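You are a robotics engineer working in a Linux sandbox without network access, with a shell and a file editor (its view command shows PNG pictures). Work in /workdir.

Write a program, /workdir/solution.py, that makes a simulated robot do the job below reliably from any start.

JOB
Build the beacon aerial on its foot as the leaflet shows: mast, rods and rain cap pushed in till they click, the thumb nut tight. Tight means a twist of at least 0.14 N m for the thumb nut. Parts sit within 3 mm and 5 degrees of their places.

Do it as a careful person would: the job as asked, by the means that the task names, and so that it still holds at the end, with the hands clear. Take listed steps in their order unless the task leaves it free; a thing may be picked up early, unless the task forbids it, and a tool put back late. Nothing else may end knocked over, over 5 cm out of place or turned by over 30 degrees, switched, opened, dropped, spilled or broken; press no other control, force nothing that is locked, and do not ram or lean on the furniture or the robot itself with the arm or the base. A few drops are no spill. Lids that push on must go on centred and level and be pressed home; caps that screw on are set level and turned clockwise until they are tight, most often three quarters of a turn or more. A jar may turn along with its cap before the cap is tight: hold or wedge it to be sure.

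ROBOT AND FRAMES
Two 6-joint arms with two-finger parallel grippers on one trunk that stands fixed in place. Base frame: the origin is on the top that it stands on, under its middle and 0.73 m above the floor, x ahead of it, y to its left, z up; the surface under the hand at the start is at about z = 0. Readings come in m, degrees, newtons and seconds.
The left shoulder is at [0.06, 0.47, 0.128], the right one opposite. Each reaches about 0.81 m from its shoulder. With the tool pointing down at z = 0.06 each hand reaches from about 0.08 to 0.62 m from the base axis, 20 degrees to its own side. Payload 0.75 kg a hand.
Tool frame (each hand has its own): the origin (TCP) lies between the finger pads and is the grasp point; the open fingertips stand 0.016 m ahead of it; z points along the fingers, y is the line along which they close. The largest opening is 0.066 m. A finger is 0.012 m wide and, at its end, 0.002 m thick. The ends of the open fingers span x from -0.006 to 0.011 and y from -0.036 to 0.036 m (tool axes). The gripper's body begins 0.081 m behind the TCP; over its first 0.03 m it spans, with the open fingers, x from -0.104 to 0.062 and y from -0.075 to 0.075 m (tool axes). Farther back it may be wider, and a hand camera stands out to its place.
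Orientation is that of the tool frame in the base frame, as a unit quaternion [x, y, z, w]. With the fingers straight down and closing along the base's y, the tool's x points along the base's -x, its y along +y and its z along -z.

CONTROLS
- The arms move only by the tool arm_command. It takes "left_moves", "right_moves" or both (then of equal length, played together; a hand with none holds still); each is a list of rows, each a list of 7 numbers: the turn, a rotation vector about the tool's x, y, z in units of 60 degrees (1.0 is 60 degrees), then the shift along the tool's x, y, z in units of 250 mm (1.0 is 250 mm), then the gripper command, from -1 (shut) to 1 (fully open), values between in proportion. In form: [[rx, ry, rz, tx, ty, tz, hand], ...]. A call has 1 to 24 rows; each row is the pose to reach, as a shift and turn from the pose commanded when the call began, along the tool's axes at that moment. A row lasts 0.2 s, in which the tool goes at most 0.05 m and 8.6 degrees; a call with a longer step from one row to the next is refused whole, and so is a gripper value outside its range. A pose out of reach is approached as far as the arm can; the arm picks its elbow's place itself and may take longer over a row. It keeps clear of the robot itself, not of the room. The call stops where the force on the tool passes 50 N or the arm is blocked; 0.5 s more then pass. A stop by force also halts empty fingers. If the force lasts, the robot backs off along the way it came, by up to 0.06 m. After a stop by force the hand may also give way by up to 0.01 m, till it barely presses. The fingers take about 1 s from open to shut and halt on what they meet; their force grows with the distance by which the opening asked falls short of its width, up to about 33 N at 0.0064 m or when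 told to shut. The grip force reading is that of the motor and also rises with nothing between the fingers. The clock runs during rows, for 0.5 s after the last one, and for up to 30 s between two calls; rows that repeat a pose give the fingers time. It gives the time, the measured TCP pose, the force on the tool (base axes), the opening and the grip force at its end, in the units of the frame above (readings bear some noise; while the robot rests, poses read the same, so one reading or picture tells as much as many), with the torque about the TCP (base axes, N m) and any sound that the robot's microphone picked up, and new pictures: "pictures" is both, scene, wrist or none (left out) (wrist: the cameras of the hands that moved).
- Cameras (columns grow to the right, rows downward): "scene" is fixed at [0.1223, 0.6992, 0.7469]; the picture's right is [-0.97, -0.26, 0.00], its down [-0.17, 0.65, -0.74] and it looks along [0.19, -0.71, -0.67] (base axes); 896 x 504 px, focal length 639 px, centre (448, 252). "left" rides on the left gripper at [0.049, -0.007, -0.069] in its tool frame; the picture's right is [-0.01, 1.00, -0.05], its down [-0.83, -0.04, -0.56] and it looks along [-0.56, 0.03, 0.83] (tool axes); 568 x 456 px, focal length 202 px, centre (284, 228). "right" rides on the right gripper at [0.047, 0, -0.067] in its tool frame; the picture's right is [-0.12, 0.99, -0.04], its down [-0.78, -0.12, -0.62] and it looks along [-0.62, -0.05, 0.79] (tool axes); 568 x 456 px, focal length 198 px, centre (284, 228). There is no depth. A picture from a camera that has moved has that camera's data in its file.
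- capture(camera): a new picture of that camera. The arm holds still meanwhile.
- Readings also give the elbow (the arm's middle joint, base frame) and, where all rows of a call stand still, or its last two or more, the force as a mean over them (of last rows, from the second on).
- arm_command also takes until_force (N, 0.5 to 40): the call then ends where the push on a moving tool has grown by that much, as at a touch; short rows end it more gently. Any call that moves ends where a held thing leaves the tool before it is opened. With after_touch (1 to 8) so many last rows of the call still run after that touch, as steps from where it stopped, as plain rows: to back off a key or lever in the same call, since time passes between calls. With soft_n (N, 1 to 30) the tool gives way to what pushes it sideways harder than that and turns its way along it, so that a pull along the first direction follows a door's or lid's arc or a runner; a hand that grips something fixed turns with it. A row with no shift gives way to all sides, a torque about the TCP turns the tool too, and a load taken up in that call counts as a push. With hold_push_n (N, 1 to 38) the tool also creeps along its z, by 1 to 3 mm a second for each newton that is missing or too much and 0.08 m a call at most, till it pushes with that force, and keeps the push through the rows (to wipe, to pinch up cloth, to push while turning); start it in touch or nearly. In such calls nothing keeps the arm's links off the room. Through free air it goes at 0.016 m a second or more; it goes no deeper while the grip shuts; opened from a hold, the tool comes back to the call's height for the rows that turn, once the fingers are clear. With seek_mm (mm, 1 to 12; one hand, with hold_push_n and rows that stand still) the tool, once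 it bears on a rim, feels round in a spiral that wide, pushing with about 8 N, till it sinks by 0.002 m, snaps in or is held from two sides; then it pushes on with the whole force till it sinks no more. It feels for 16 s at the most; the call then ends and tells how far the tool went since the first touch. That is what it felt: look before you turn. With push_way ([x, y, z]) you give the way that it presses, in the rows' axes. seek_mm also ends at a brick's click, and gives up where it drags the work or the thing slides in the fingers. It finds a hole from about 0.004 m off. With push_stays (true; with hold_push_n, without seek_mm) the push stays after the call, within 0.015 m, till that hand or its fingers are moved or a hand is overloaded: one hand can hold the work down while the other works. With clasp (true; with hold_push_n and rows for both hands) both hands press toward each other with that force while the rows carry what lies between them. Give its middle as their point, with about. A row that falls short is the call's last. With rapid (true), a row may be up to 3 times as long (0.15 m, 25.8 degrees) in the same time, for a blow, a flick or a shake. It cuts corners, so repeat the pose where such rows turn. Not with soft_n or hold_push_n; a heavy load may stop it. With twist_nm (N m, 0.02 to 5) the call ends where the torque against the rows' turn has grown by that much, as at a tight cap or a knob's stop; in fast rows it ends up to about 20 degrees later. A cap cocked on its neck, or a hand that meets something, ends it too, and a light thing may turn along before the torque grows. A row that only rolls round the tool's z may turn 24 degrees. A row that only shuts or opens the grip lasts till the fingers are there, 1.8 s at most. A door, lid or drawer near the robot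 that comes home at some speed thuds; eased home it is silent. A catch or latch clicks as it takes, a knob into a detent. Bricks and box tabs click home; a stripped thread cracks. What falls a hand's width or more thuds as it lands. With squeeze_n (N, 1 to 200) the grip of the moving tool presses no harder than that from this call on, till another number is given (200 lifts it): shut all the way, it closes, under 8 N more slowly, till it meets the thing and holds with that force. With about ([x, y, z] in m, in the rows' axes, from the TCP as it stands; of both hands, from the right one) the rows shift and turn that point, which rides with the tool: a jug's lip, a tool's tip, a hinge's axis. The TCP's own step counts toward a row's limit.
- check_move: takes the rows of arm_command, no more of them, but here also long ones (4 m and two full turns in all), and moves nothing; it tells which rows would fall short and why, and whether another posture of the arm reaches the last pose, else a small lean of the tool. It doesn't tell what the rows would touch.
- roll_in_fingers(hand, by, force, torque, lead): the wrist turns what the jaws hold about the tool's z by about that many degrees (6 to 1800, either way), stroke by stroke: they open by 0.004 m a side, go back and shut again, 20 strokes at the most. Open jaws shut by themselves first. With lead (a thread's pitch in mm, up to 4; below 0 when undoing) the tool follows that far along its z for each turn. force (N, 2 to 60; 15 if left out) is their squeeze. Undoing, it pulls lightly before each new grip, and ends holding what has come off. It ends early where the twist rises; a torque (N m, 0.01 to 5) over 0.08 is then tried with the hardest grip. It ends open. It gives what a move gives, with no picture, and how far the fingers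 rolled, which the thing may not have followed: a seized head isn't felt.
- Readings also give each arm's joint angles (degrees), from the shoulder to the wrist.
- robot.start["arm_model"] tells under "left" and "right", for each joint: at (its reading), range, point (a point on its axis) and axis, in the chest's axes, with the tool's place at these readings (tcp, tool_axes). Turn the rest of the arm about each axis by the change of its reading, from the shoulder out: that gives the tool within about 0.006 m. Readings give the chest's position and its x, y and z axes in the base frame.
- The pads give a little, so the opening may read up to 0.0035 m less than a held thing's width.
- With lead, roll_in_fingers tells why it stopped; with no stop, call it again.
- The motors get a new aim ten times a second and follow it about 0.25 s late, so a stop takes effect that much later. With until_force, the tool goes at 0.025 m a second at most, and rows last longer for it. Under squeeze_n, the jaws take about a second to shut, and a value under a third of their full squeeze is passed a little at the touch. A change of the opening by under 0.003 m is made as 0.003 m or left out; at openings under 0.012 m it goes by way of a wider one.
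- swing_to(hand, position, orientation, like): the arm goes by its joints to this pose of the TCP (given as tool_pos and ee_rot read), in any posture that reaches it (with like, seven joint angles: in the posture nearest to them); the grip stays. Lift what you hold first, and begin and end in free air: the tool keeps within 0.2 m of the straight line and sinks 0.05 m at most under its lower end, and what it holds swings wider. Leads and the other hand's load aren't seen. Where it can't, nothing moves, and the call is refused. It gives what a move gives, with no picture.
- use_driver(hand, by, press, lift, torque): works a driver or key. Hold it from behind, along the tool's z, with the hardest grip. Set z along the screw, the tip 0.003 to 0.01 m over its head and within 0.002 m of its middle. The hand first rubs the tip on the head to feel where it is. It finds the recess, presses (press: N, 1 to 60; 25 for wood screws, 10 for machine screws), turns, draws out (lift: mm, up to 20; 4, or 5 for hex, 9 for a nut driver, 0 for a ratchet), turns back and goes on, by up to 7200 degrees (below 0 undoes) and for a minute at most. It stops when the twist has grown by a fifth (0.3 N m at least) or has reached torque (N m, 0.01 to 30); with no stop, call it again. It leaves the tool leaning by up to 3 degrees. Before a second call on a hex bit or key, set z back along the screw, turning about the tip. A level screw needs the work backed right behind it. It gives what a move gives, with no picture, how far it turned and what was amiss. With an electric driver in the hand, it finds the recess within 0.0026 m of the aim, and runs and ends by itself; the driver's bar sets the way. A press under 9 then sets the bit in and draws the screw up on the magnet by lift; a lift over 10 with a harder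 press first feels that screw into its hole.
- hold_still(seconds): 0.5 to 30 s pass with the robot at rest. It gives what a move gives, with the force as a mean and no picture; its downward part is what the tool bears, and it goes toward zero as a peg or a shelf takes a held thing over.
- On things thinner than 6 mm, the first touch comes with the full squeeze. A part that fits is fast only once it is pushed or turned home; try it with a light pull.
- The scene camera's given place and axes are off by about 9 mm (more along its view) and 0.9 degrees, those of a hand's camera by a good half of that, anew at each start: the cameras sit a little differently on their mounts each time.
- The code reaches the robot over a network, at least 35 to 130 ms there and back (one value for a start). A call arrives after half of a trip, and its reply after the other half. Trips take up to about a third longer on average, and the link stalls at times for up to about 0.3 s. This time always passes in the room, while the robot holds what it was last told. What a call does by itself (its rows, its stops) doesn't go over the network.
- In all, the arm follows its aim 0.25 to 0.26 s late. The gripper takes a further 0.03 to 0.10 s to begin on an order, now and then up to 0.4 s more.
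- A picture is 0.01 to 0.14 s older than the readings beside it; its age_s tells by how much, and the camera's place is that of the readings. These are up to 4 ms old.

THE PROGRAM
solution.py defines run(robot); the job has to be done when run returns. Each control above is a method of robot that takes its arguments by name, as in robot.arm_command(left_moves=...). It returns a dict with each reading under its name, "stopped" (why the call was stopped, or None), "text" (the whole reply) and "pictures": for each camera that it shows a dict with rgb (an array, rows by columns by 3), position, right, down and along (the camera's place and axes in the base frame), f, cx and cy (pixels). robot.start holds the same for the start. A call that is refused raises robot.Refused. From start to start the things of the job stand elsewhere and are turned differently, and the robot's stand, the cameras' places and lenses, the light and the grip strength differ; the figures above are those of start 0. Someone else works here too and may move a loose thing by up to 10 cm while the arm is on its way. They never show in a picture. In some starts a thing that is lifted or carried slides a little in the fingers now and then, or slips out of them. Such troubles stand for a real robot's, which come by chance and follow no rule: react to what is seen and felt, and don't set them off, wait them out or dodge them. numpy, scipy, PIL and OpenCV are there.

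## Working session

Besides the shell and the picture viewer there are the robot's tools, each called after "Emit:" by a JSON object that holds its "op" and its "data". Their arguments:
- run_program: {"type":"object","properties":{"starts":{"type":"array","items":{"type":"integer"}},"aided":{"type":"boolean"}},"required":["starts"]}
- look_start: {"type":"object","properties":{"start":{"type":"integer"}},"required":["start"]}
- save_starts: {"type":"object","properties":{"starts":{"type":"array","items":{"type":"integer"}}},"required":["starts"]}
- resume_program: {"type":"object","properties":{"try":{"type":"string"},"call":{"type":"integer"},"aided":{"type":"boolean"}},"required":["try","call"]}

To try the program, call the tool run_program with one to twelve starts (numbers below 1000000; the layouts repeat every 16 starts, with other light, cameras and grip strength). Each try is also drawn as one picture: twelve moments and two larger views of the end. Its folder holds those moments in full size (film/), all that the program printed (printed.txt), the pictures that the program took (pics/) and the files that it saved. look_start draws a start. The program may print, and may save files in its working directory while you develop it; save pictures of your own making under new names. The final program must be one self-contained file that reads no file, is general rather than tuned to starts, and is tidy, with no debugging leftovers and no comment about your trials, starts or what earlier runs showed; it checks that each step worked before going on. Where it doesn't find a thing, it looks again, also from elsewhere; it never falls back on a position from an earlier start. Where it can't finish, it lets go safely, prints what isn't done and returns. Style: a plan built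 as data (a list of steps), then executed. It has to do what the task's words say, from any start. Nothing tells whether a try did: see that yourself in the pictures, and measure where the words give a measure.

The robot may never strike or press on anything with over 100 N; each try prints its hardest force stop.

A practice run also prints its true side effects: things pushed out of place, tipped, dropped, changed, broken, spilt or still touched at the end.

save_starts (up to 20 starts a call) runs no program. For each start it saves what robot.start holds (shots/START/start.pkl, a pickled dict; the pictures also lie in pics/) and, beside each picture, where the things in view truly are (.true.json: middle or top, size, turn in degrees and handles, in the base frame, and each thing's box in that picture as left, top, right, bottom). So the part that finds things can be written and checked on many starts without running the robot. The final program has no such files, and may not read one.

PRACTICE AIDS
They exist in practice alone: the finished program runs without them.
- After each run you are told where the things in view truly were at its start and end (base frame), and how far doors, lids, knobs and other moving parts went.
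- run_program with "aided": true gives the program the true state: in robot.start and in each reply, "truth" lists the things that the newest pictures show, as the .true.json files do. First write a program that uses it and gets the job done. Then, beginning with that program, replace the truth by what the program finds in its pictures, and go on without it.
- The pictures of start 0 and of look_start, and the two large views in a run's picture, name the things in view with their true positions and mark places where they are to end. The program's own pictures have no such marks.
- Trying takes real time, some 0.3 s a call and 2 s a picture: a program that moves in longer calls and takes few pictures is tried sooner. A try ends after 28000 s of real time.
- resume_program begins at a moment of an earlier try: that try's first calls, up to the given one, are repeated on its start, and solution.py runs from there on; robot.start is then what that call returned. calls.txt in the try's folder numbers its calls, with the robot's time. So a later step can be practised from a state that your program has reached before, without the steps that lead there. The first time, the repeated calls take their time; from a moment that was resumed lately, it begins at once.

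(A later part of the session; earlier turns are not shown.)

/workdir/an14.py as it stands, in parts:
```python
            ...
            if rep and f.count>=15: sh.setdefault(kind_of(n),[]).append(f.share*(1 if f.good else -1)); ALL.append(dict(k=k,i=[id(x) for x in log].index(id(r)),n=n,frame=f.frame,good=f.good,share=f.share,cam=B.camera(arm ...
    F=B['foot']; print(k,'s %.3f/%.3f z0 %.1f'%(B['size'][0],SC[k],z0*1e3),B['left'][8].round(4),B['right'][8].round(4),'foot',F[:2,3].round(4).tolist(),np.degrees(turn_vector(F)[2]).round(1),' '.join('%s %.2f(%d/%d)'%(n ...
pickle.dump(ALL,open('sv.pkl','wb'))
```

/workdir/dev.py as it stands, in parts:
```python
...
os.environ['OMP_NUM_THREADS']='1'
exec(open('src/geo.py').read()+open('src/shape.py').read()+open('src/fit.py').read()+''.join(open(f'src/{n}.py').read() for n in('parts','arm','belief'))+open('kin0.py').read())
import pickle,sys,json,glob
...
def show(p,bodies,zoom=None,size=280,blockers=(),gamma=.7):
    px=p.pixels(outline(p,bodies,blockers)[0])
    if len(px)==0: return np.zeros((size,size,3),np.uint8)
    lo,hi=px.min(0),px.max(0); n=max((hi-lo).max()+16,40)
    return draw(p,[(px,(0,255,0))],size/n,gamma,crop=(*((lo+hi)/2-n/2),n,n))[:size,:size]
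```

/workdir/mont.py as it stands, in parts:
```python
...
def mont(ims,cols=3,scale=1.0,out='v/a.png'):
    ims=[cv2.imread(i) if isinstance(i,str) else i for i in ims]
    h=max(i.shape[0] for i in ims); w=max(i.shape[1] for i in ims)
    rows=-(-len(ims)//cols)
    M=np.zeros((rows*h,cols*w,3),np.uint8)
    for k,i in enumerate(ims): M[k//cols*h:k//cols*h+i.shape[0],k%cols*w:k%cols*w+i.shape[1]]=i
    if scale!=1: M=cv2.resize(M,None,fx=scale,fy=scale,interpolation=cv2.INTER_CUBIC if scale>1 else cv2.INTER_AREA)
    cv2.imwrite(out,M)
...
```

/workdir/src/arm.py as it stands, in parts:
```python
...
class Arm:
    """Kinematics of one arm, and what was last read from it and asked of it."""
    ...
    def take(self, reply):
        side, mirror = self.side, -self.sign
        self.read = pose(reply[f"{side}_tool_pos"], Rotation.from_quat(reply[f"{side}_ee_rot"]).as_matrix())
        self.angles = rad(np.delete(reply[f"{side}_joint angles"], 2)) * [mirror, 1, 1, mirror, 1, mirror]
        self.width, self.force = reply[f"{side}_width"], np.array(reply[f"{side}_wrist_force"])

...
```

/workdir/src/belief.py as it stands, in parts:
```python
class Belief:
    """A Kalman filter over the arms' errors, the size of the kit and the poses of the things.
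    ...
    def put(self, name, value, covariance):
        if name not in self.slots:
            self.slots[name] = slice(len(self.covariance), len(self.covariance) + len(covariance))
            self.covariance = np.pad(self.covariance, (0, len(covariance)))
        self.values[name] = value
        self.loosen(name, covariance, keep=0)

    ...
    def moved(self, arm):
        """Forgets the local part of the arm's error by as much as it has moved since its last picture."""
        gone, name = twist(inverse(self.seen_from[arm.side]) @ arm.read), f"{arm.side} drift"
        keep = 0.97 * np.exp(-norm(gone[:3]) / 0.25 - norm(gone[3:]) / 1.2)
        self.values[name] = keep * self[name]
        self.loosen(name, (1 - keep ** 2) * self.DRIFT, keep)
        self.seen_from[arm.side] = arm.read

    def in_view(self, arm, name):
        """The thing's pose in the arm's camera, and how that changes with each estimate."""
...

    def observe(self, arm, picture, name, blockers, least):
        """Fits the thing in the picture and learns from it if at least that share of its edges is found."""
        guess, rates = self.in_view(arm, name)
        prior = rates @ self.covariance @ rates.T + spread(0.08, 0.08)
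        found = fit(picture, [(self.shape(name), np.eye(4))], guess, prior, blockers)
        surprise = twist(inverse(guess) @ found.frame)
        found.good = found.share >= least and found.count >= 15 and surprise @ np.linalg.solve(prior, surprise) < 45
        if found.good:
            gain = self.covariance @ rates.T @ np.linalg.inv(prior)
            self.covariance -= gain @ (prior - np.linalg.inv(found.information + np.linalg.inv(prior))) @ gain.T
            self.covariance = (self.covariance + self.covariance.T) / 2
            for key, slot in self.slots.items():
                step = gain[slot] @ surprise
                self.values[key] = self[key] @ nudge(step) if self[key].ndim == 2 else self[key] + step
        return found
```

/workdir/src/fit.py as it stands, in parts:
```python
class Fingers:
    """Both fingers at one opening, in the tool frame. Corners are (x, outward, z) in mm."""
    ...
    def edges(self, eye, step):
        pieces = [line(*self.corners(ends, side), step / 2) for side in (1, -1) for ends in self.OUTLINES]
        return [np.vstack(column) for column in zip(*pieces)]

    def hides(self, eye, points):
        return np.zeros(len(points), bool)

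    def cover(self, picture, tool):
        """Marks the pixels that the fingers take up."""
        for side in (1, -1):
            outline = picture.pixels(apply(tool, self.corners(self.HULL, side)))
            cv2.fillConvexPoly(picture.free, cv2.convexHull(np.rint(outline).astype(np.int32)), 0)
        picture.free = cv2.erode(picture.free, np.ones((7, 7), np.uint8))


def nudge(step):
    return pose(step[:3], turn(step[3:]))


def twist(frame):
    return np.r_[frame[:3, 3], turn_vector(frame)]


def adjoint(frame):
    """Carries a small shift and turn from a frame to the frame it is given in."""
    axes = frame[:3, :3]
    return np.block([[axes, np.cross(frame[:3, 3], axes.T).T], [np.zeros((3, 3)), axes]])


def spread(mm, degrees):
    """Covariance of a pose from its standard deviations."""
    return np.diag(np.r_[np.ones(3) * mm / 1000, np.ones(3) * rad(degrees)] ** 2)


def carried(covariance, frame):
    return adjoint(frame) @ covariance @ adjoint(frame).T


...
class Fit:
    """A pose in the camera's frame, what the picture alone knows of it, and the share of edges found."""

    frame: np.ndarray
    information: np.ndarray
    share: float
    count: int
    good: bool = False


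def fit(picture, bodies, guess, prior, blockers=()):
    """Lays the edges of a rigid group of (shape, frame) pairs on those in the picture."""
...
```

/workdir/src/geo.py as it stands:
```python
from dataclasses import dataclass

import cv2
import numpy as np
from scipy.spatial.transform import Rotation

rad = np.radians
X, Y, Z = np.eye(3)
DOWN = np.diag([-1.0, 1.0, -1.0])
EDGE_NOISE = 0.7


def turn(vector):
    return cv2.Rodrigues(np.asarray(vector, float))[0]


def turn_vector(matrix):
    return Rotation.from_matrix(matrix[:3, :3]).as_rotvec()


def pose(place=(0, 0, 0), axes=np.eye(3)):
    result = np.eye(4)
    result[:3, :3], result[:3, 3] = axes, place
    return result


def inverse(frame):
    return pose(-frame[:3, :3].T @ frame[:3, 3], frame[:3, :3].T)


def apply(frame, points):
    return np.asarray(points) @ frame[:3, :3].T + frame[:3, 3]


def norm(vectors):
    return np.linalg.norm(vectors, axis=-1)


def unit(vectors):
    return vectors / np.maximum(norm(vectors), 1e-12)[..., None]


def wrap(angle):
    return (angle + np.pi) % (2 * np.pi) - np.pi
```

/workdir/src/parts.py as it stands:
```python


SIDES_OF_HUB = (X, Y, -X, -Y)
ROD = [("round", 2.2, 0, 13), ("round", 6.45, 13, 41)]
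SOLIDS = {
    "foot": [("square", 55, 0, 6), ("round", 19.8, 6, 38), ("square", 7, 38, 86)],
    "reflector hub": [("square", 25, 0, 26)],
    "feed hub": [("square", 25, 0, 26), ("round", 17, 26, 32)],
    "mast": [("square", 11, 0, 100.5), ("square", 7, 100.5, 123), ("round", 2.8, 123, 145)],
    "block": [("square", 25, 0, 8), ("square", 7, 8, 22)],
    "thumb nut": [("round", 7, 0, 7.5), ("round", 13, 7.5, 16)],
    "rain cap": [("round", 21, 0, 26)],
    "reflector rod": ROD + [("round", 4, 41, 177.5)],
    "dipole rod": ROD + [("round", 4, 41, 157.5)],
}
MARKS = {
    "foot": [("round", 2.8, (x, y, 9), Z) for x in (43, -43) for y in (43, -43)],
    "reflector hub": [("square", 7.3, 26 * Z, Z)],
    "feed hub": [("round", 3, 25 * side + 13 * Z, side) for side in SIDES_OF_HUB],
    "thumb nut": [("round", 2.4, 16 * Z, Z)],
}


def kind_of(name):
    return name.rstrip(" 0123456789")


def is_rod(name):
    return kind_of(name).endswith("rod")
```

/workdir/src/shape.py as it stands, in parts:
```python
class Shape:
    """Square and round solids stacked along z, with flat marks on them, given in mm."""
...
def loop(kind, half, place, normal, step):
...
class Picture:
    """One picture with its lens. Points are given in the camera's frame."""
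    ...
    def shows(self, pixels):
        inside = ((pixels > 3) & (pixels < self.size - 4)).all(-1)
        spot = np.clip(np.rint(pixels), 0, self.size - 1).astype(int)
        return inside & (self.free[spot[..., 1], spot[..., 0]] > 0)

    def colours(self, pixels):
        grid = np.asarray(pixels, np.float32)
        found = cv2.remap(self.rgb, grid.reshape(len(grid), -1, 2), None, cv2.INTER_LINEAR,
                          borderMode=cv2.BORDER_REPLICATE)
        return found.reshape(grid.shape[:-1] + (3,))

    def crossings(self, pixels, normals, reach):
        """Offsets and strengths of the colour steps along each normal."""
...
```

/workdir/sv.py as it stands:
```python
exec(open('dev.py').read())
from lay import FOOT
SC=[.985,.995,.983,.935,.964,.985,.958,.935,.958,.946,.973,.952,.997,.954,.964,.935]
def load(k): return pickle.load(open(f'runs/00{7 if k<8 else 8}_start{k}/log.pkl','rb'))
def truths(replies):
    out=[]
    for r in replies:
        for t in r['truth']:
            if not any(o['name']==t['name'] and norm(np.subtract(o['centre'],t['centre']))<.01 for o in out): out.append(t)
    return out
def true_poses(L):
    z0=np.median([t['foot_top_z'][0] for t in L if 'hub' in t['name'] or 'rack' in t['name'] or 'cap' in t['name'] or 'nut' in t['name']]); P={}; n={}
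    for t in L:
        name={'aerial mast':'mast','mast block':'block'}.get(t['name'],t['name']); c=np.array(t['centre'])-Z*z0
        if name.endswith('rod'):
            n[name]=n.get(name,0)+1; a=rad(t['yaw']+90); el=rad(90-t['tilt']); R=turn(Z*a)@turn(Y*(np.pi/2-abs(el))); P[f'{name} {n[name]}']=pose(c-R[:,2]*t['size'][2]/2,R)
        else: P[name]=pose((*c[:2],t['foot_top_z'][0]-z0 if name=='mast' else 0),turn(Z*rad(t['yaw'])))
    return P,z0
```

View /workdir/v/a.png

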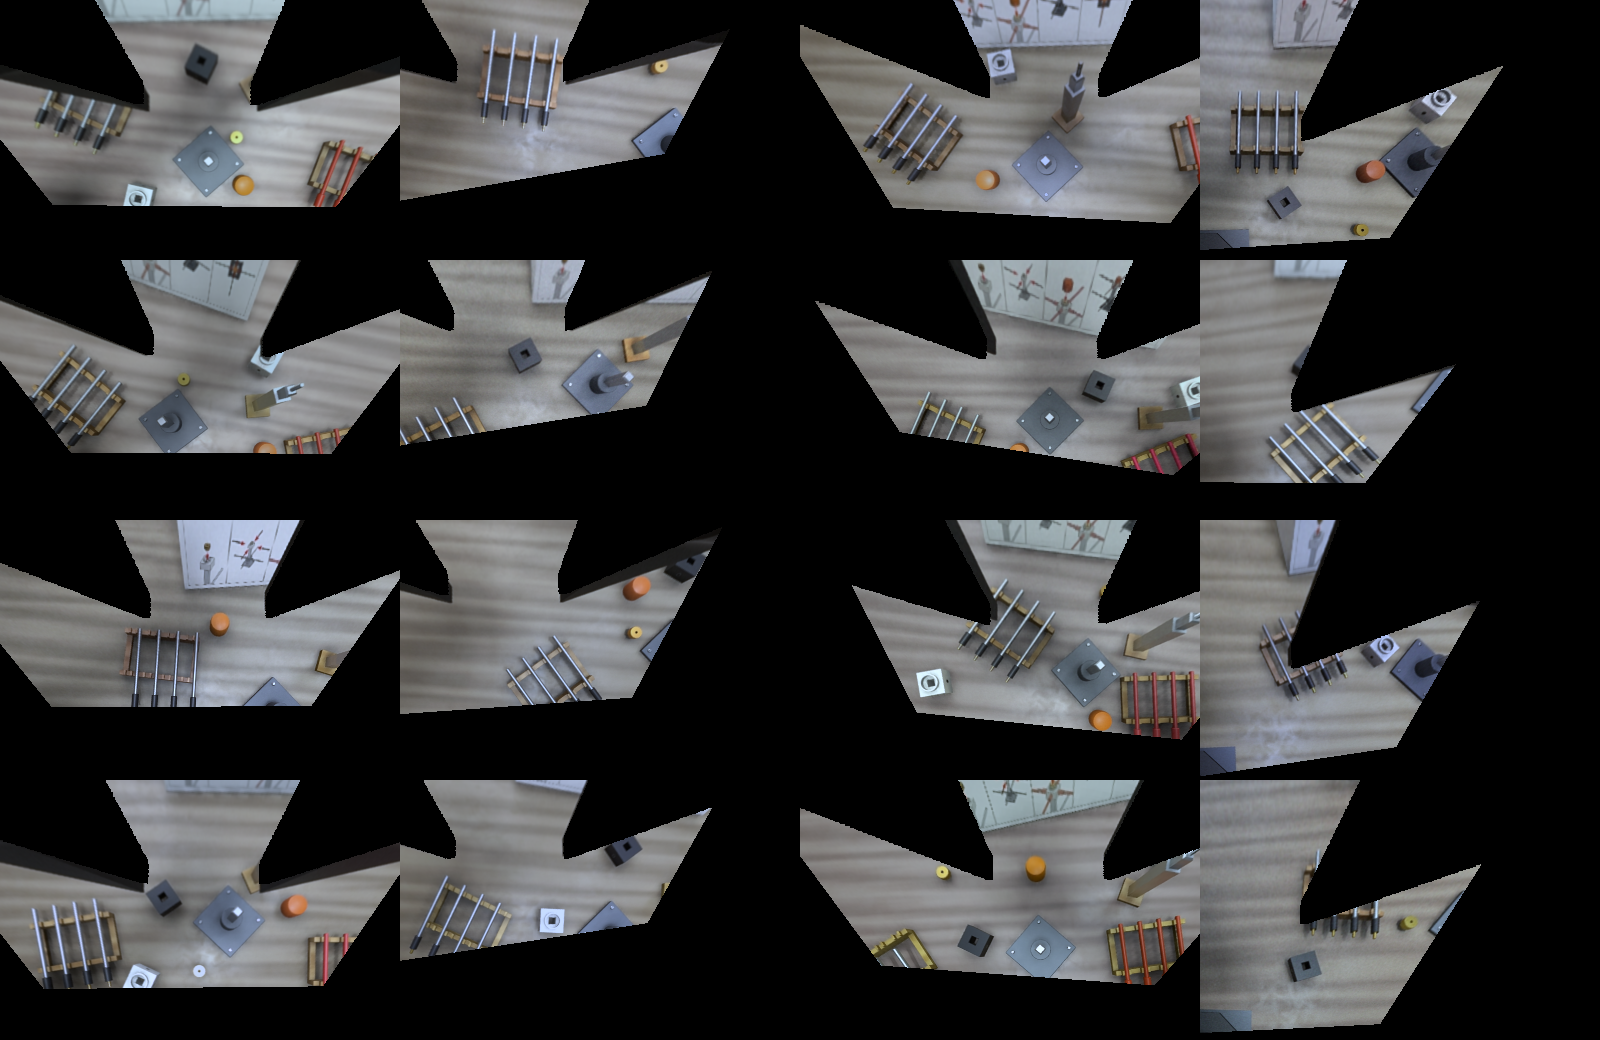

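```bash
cd /workdir && python3 - <<'E'
s=open('src/belief.py').read()
i=s.index('    def observe(')
s=s[:i]+'''    def doubt(self, arm, name):
        """Covariance of the thing's pose in the arm's camera."""
        rates = self.in_view(arm, name)[1]
        return rates @ self.covariance @ rates.T

    def learn(self, arm, name, found, limit=np.inf):
        """Takes in a fit, unless it is too far from what was expected."""
        guess, rates = self.in_view(arm, name)
        spin = nearest_spin(name, found.frame, guess)
        information = adjoint(spin).T @ found.information @ adjoint(spin) * 30 / (30 + found.count)
        surprise = -twist(inverse(found.frame @ spin) @ guess)
        weight = information @ np.linalg.inv(np.eye(6) + (self.doubt(arm, name) + spread(0.08, 0.08)) @ information)
        if surprise @ weight @ surprise > limit:
            return False
        gain = self.covariance @ rates.T @ weight
        self.covariance -= gain @ rates @ self.covariance
        self.covariance = (self.covariance + self.covariance.T) / 2
        for key, slot in self.slots.items():
            step = gain[slot] @ surprise
            self.values[key] = self[key] @ nudge(step) if self[key].ndim == 2 else self[key] + step
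        return True
'''
open('src/belief.py','w').write(s)
s=open('src/fit.py').read().replace("    good: bool = False\n","")
open('src/fit.py','w').write(s)
s=open('src/parts.py').read()
s=s.replace('''

def kind_of''','''# Ranges of brightness, red over green and green over blue, as logarithms against the table's colour.
TINTS = {
    "foot": ((-1.4, -0.3, -0.45), (0.5, 0.02, 0.0)),
    "reflector hub": ((-2.8, -0.3, -0.45), (0.1, 0.04, 0.03)),
    "feed hub": ((0.1, -0.3, -0.45), (1.3, 0.04, 0.08)),
    "block": ((-0.8, -0.05, 0.03), (0.5, 0.3, 0.8)),
    "thumb nut": ((-1.0, -0.2, -0.3), (1.0, 0.35, 1.3)),
    "rain cap": ((-0.5, 0.13, 0.1), (0.9, 1.1, 3.0)),
    "reflector rod": ((-2.8, -0.3, -0.45), (0.1, 0.15, 0.1)),
    "dipole rod": ((-0.9, 0.22, -0.5), (0.8, 1.8, 0.5)),
}


def kind_of''')
s+='''

def is_round(name):
    return SOLIDS[kind_of(name)][0][0] == "round"


def spun(angle):
    return pose(axes=turn(Z * angle))


def nearest_spin(name, frame, other):
    """The turn about the thing's own axis that leaves it looking the same and brings frame nearest to other."""
    between = frame[:3, :3].T @ other[:3, :3]
    angle = np.arctan2(between[1, 0] - between[0, 1], between[0, 0] + between[1, 1])
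    return spun(angle if is_round(name) else np.round(angle / rad(90)) * rad(90))
'''
open('src/parts.py','w').write(s)
s=open('src/geo.py').read().replace("from dataclasses","from copy import copy\nfrom dataclasses")
open('src/geo.py','w').write(s)
E
cat > src/view.py <<'E'


CELL = 0.0015
TABLE = np.stack(np.meshgrid(np.arange(-0.08, 0.72, CELL), np.arange(-0.64, 0.6, CELL), [0], indexing="ij"), -1)[:, :, 0]
OUTLINE_HEIGHTS = {"foot": 6, "reflector hub": 26, "feed hub": 26, "block": 8, "thumb nut": 16, "rain cap": 24,
                   "reflector rod": 20, "dipole rod": 20}
LYING = pose(axes=turn(Y * rad(90)))


class View:
    """A picture from a hand's camera, with the arm as it stood."""

    def __init__(self, belief, arm, data):
        self.belief, self.arm, self.picture = belief, copy(arm), Picture(data)
        Fingers(arm.width).cover(self.picture, inverse(arm.mount))
        pixels = self.pixels(TABLE[60:400:6, 160:700:6]).reshape(-1, 2)
        shown = pixels[self.picture.shows(pixels)]
        self.wood = np.median(self.picture.colours(shown) if len(shown) else self.picture.rgb[0], 0)

    @property
    def camera(self):
        return self.belief.camera(self.arm)

    def pixels(self, points):
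        return self.picture.pixels(apply(inverse(self.camera), points))

    def match(self, points, directions, headings):
        """How well a level outline lies on edges, for each heading and every second cell of the table."""
        pixels = self.pixels(TABLE + Z * points[:, 2].mean())
        plan = cv2.GaussianBlur(np.log(self.picture.colours(pixels) + 30), (0, 0), 0.6)
        slopes = [cv2.Sobel(plan, -1, *order, scale=1 / 8) for order in ((0, 1), (1, 0))]
        shown = self.picture.shows(pixels)
        xx, xy, yy = ((slopes[i] * slopes[j]).mean(2) * shown for i, j in ((0, 0), (0, 1), (1, 1)))
        margin, (rows, columns) = int(norm(points[:, :2]).max() / CELL) + 2, shown.shape
        fields = []
        for angle in rad(np.arange(0, 180, 15)):
            along = np.cos(angle) ** 2 * xx + np.sin(2 * angle) * xy + np.sin(angle) ** 2 * yy
            field = np.maximum(xx + yy - 5 * along, 0) / (xx + yy + 0.025 ** 2)
            fields.append(np.pad(cv2.dilate((250 * field).astype(np.uint16), np.ones((2, 2))), margin))
        scores = np.zeros((len(headings), *shown[::2, ::2].shape), np.uint16)
        for score, heading in zip(scores, headings):
            cells = np.rint(apply(spun(heading), points)[:, :2] / CELL).astype(int) + margin
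            angles = np.rint((np.arctan2(directions[:, 1], directions[:, 0]) + heading) / rad(15)).astype(int) % 12
            for (row, column), angle in zip(cells, angles):
                score += fields[angle][row:row + rows:2, column:column + columns:2]
        return scores / np.float32(250 * len(points))

    def likely_places(self, kind, count):
        """Poses on the table at which the outline of such a thing fits best."""
        shape, height = self.belief.shape(kind), OUTLINE_HEIGHTS[kind] * self.belief.mm
        rest = pose(Z * height) @ LYING if is_rod(kind) else np.eye(4)
        eye = apply(inverse(rest), 20 * Z)
        points, directions = shape.edges(eye, 0.012 if kind == "foot" else 0.005)
        keep = ~shape.hides(eye, points)
        points, directions = apply(rest, points), directions @ rest[:3, :3].T
        keep &= (np.abs(points[:, 2] - height) < 0.0065) & (np.abs(directions[:, 2]) < 0.8) & (points[:, 0] < 0.11)
        headings = rad(np.arange(0, 360, 5) if is_rod(kind) else [0] if is_round(kind) else np.arange(0, 90, 6))
        scores = self.match(points[keep], directions[keep], headings)
        best = scores.max(0)
        for _ in range(count):
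            row, column = np.unravel_index(best.argmax(), best.shape)
            if best[row, column] > 0.25:
                yield pose(TABLE[2 * row, 2 * column]) @ spun(headings[scores[:, row, column].argmax()]) @ rest
            cv2.circle(best, (int(column), int(row)), 6, 0, -1)

    def has_colour(self, kind, frame):
        style, half, low, high = max(self.belief.shape(kind).solids, key=lambda solid: solid[1])
        pixels = self.picture.pixels(apply(frame, loop(style, 0.7 * half, Z * (0.2 * low + 0.8 * high), Z, 0.005)[0]))
        tint = np.log(np.median(self.picture.colours(pixels), 0) + 4) - np.log(self.wood + 4)
        tint, (least, most) = np.r_[tint.max(), -np.diff(tint)], TINTS[kind]
        return self.picture.shows(pixels).mean() > 0.7 and ((least < tint) & (tint < most)).all()

    def sightings(self, kind):
        """Everything in the picture that has the edges and the colour of such a thing."""
        for place in self.likely_places(kind, 14 if is_rod(kind) else 6):
            guess = inverse(self.camera) @ place
            if norm(guess[:3, 3]) < 0.55 and self.has_colour(kind, guess):
                ray = np.r_[inverse(guess)[:3, 3], 0, 0, 0]
                prior = spread(2, 3) + np.outer(ray, ray) * 0.03 ** 2
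                found = fit(self.picture, [(self.belief.shape(kind), np.eye(4))], guess, prior)
                if found.share > 0.5 and found.count >= 15:
                    yield Sighting(self, found)


@dataclass
class Sighting:
    view: View
    fit: Fit

    @property
    def place(self):
        return self.view.camera @ self.fit.frame
E
sed -i "s/in('parts','arm','belief')/in('parts','arm','belief','view')/" dev.py
cat >> sv.py <<'E'
def survey(k):
    start,log=load(k); arms={s:Arm(s,start) for s in('left','right')}; B=Belief(arms.values()); V=[]
    for s,arm in arms.items():
        arm.mount=inverse(fit(Picture(start['pictures'][s]),[(Fingers(arm.width),np.eye(4))],inverse(arm.mount),carried(spread(4,.33),arm.mount)).frame); V.append(View(B,arm,start['pictures'][s]))
    for r in log:
        arm=arms[r['side']]; arm.take(r); V.append(View(B,arm,r['pictures'][arm.side]))
    return B,V,true_poses(truths([start]+log))[0]
E
cat > an17.py <<'E'
exec(open('sv.py').read())
import time
for k in map(int,sys.argv[1:]):
    B,V,P=survey(k); t0=time.time()
    S=[s for v in V for s in v.sightings('foot')]; best=max(S,key=lambda s:s.fit.share*s.fit.count); F=best.place
    B.put('foot',pose(F[:3,3]*[1,1,0])@nearest_spin('thumb nut',np.eye(4),F),spread(np.array([30,30,.1]),np.array([.1,.1,8]))); o=[]
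    for s in S: B.moved(s.view.arm); o.append('%.2f%s'%(s.fit.share,'' if B.learn(s.view.arm,'foot',s.fit,40) else 'X'))
    print(k,'s %.3f/%.3f'%(B['size'][0],SC[k]),B['foot'][:2,3].round(4).tolist(),np.degrees(turn_vector(B['foot'])[2]).round(1),*o)
    for kind in list(TINTS)[1:]:
        S=[s for v in V for s in v.sightings(kind)]; T={n:[] for n in P if kind_of(n)==kind}; bad=[]
        for s in S:
            c=s.view.camera[:3,3]; u=unit(s.place[:3,3]-c); d={n:norm(np.cross(P[n][:3,3]-c,u)) for n in T}; n=min(d,key=d.get)
            (T[n] if d[n]<.012 else bad).append(s.fit.share)
        print('   ',kind[:3]+kind[-3:],*['%d:%.2f'%(len(v),max(v+[0])) for v in T.values()],*(['FALSE',len(bad),'%.2f'%max(bad)] if bad else []),end='')
    print('  %.0fs'%(time.time()-t0),flush=True)
E
python3 an17.py 0 1 2 3 4 5 6 7 > o1 & python3 an17.py 8 9 10 11 12 13 14 15 > o2; wait; cat o1 o2
```

```text
0 s 0.996/0.985 [0.2915, 0.0383] 40.3 0.86 0.92 0.84 0.53X 0.93 0.81 0.92 0.79 0.51X 0.95 0.81 0.85
    refhub 5:0.95 FALSE 9 0.68    feehub 5:0.73 FALSE 3 0.56    bloock 2:0.68 FALSE 4 0.66    thunut 11:0.95 FALSE 12 0.69    raicap 8:1.00    refrod 4:0.98 4:0.77 7:0.76 5:0.70 FALSE 9 0.70    diprod 3:0.91 3:0.92 2:0.92 2:0.95 FALSE 8 0.65  17s
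1 s 0.997/0.995 [0.3072, -0.0942] 38.0 0.88 0.78 0.51X 0.79 0.77 0.80 0.82 0.80
    refhub 4:0.99 FALSE 11 0.73    feehub 6:0.80 FALSE 1 0.56    bloock 1:0.67 FALSE 4 0.59    thunut 3:0.89 FALSE 17 0.65    raicap 7:1.00    refrod 4:0.68 4:0.80 4:0.72 4:0.77 FALSE 15 0.78    diprod 0:0.00 2:0.86 1:0.83 2:0.83 FALSE 4 0.58  15s
2 s 0.987/0.983 [0.3016, -0.028] 41.8 0.94 0.91 0.90 0.93 0.92 0.90 0.89 0.93 0.94 0.91 0.87
    refhub 2:0.96 FALSE 13 0.63    feehub 6:0.90 FALSE 1 0.60    bloock 2:0.58 FALSE 7 0.65    thunut 3:0.98 FALSE 24 0.83    raicap 7:0.97    refrod 4:0.80 7:0.75 6:0.79 3:0.62 FALSE 20 0.81    diprod 1:0.87 2:0.91 4:0.91 2:0.88 FALSE 6 0.62  16s
3 s 0.901/0.935 [0.3023, 0.0218] 40.8 0.55X 0.50X 0.95 0.60X 0.53X 0.90 0.97 0.56X 0.51X 0.92 0.51X 0.95 0.51X 0.55X 0.87 0.90 0.86
    refhub 3:0.97 FALSE 23 0.76    feehub 8:0.88 FALSE 1 0.52    bloock 3:0.74 FALSE 3 0.61    thunut 4:1.00 FALSE 26 0.77    raicap 5:0.98 FALSE 1 0.59    refrod 4:0.75 5:0.76 3:0.72 6:0.81 FALSE 36 0.78    diprod 1:0.76 2:0.88 1:0.86 1:0.65 FALSE 11 0.65  16s
4 s 0.952/0.964 [0.2897, 0.1047] 38.1 0.51X 0.94 0.92 0.58X 0.87 0.94 0.94 0.62X 0.87
    refhub 6:0.97 FALSE 11 0.75    feehub 6:0.91    bloock 5:0.72 FALSE 10 0.70    thunut 9:1.00 FALSE 21 0.69    raicap 7:1.00    refrod 4:0.82 6:0.75 3:0.84 4:0.84 FALSE 21 0.73    diprod 3:0.86 3:0.94 2:0.91 3:0.95 FALSE 14 0.68  16s
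5 s 1.000/0.985 [0.3722, 0.0363] 43.9 0.81 0.77 0.91 0.75 0.85 0.84 0.88
    refhub 4:0.93 FALSE 9 0.67    feehub 3:0.80    bloock 1:0.62    thunut 7:0.97 FALSE 9 0.67    raicap 8:1.00 FALSE 1 0.54    refrod 1:0.71 2:0.56 2:0.66 4:0.67 FALSE 10 0.76    diprod 4:0.74 3:0.74 2:0.69 3:0.74 FALSE 3 0.55  18s
6 s 0.921/0.958 [0.2958, -0.0313] 43.2 0.87 0.92 0.92 0.92 0.95 0.91 0.55X 1.00 0.93 0.55X 0.94 0.90
    refhub 9:1.00 FALSE 6 0.63    feehub 6:0.90 FALSE 2 0.57    bloock 5:0.69 FALSE 12 0.74    thunut 4:1.00 FALSE 29 0.79    raicap 7:0.97 FALSE 1 0.62    refrod 5:0.92 3:0.78 3:0.69 4:0.70 FALSE 24 0.72    diprod 1:0.80 1:0.75 1:0.96 0:0.00 FALSE 10 0.74  17s
7 s 0.919/0.935 [0.351, -0.0011] 50.7 0.86 0.93 0.88 0.95 0.93 0.95 0.94 0.92
    refhub 6:0.96 FALSE 11 0.61    feehub 5:0.89    bloock 3:0.68 FALSE 4 0.58    thunut 7:0.97 FALSE 17 0.75    raicap 6:0.95    refrod 2:0.71 3:0.71 4:0.73 3:0.71 FALSE 10 0.80    diprod 3:0.89 2:0.92 0:0.00 1:0.86 FALSE 7 0.67  17s
8 s 0.924/0.958 [0.2369, -0.1201] 43.6 0.94 0.93 0.53X 0.52X 0.53X 0.98 0.91 0.93 0.94 0.95 0.92 0.55X
    refhub 4:0.96 FALSE 19 0.70    feehub 4:0.90 FALSE 1 0.51    bloock 2:0.79 FALSE 3 0.64    thunut 1:1.00 FALSE 37 0.76    raicap 10:0.97 FALSE 2 0.62    refrod 5:0.85 5:0.84 7:0.85 7:0.86 FALSE 46 0.74    diprod 2:0.89 1:0.84 1:0.77 1:0.67 FALSE 6 0.58  17s
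9 s 0.931/0.946 [0.3662, -0.1247] 43.4 0.90 0.57X 0.54X 0.79 0.94 0.58X 0.53X 0.55X 0.87 0.85 0.86
    refhub 5:0.93 FALSE 19 0.77    feehub 7:0.88    bloock 0:0.00 FALSE 11 0.65    thunut 10:0.97 FALSE 15 0.68    raicap 6:0.96 FALSE 1 0.55    refrod 5:0.82 6:0.91 7:0.89 8:0.92 FALSE 18 0.71    diprod 2:0.81 3:0.86 2:0.82 2:0.87 FALSE 8 0.66  16s
10 s 0.967/0.973 [0.3185, -0.1252] 42.1 0.89 0.55X 0.89 0.90 0.57X 0.93 0.92 0.93 0.58X 0.54X 0.93 0.58X
    refhub 2:0.96 FALSE 16 0.73    feehub 5:0.88    bloock 2:0.72 FALSE 8 0.69    thunut 3:1.00 FALSE 14 0.61    raicap 7:1.00 FALSE 1 0.52    refrod 3:0.75 6:0.70 7:0.84 9:0.84 FALSE 12 0.64    diprod 1:0.74 1:0.87 1:0.86 0:0.00 FALSE 12 0.67  16s
11 s 0.925/0.952 [0.3302, -0.0739] 47.1 0.89 0.93 0.57X 0.55X 0.51X 0.94 0.96 0.51X 0.86 0.92 0.52X 0.53X 0.90 0.95 0.57X 0.92 0.51X
    refhub 6:1.00 FALSE 14 0.78    feehub 10:0.95    bloock 3:0.67    thunut 8:0.97 FALSE 30 0.82    raicap 4:0.97    refrod 4:0.84 3:0.69 4:0.72 4:0.74 FALSE 34 0.75    diprod 1:0.94 2:0.92 2:0.96 2:0.93 FALSE 9 0.75  17s
12 s 1.005/0.997 [0.3443, -0.0117] 45.7 0.87 0.91 0.87 0.83 0.91 0.87 0.56X 0.54X 0.94 0.93 0.96 0.76
    refhub 6:1.00 FALSE 11 0.68    feehub 9:0.85    bloock 0:0.00 FALSE 1 0.60    thunut 10:0.97 FALSE 21 0.76    raicap 5:0.92    refrod 6:0.73 6:0.69 4:0.68 6:0.72 FALSE 10 0.66    diprod 2:0.84 0:0.00 2:0.81 3:0.90 FALSE 14 0.68  17s
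13 s 0.916/0.954 [0.294, -0.001] 43.8 0.90 0.89 0.85 0.88 0.81 0.84 0.92 0.83
    refhub 6:1.00 FALSE 11 0.67    feehub 8:0.92    bloock 1:0.63 FALSE 9 0.76    thunut 4:0.95 FALSE 22 0.69    raicap 6:0.95    refrod 4:0.73 4:0.71 4:0.72 5:0.85 FALSE 15 0.69    diprod 0:0.00 1:0.69 1:0.86 1:0.74 FALSE 3 0.64  17s
14 s 0.954/0.964 [0.2748, -0.0354] 50.2 0.90 0.91 0.58X 0.91 0.89 0.94 0.96 0.94 0.92
    refhub 9:1.00 FALSE 11 0.74    feehub 4:0.91 FALSE 4 0.62    bloock 2:0.70 FALSE 19 0.71    thunut 7:0.91 FALSE 29 0.78    raicap 8:0.95 FALSE 1 0.53    refrod 1:0.52 1:0.51 2:0.64 4:0.72 FALSE 20 0.67    diprod 0:0.00 2:0.90 3:0.89 3:0.89 FALSE 10 0.63  18s
15 s 0.902/0.935 [0.3448, -0.0555] 50.7 0.88 0.83 0.87 0.90 0.91 0.55X 0.80 0.85 0.88
    refhub 5:0.97 FALSE 23 0.71    feehub 6:0.87    bloock 0:0.00 FALSE 13 0.68    thunut 10:0.97 FALSE 19 0.79    raicap 4:0.97    refrod 4:0.78 3:0.68 5:0.72 7:0.83 FALSE 12 0.72    diprod 1:0.85 4:0.82 1:0.89 2:0.82 FALSE 17 0.74  17s
```

```bash
cd /workdir && cat > an18.py <<'E'
exec(open('sv.py').read())
A=pickle.load(open('sv.pkl','rb')); ims=[]; rng=np.random.default_rng(0)
for k in (3,4,7,8,9,12,13,14,15):
    B,V,P=survey(k); o=[]
    for v in V[:2]:
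        px=rng.uniform([20,20],[540,200],(300,2)); off,st=v.picture.crossings(px,unit(rng.normal(size=(300,2))),4); o.append(np.percentile(st[st>0],[50,75]))
    print(k,*o,end=' | ')
    if k in(3,9,12,14):
      for kind in('reflector rod','dipole rod','block','mast'):
        c=[a for a in A if a['k']==k and kind_of(a['n'])==kind and a['good'] and V[2+a['i']].picture.shows(V[2+a['i']].picture.pixels(a['frame'][:3,3]))]; a=max(c,key=lambda a:a['share']); sh=Shape(SOLIDS[kind],(),a['s'])
        ims.append(show(V[2+a['i']].picture,[(sh,a['frame'])],size=330))
mont(ims,4)
E
rm v/a.png; python3 an18.py
```

```text
3 [1.44 2.2 ] [1.19 1.78] | 4 [0.88 1.82] [1.88 3.74] | 7 [1.02 1.77] [1.33 2.78] | 8 [1.29 2.49] [1.23 2.33] | 9 [1.13 2.15] [1.07 2.22] | 12 [1.17 2.06] [1.14 2.34] | 13 [1.32 2.55] [1.11 1.79] | 14 [1.19 2.14] [1.18 2.92] | 15 [1.5  2.32] [1.25 2.77] | 
```

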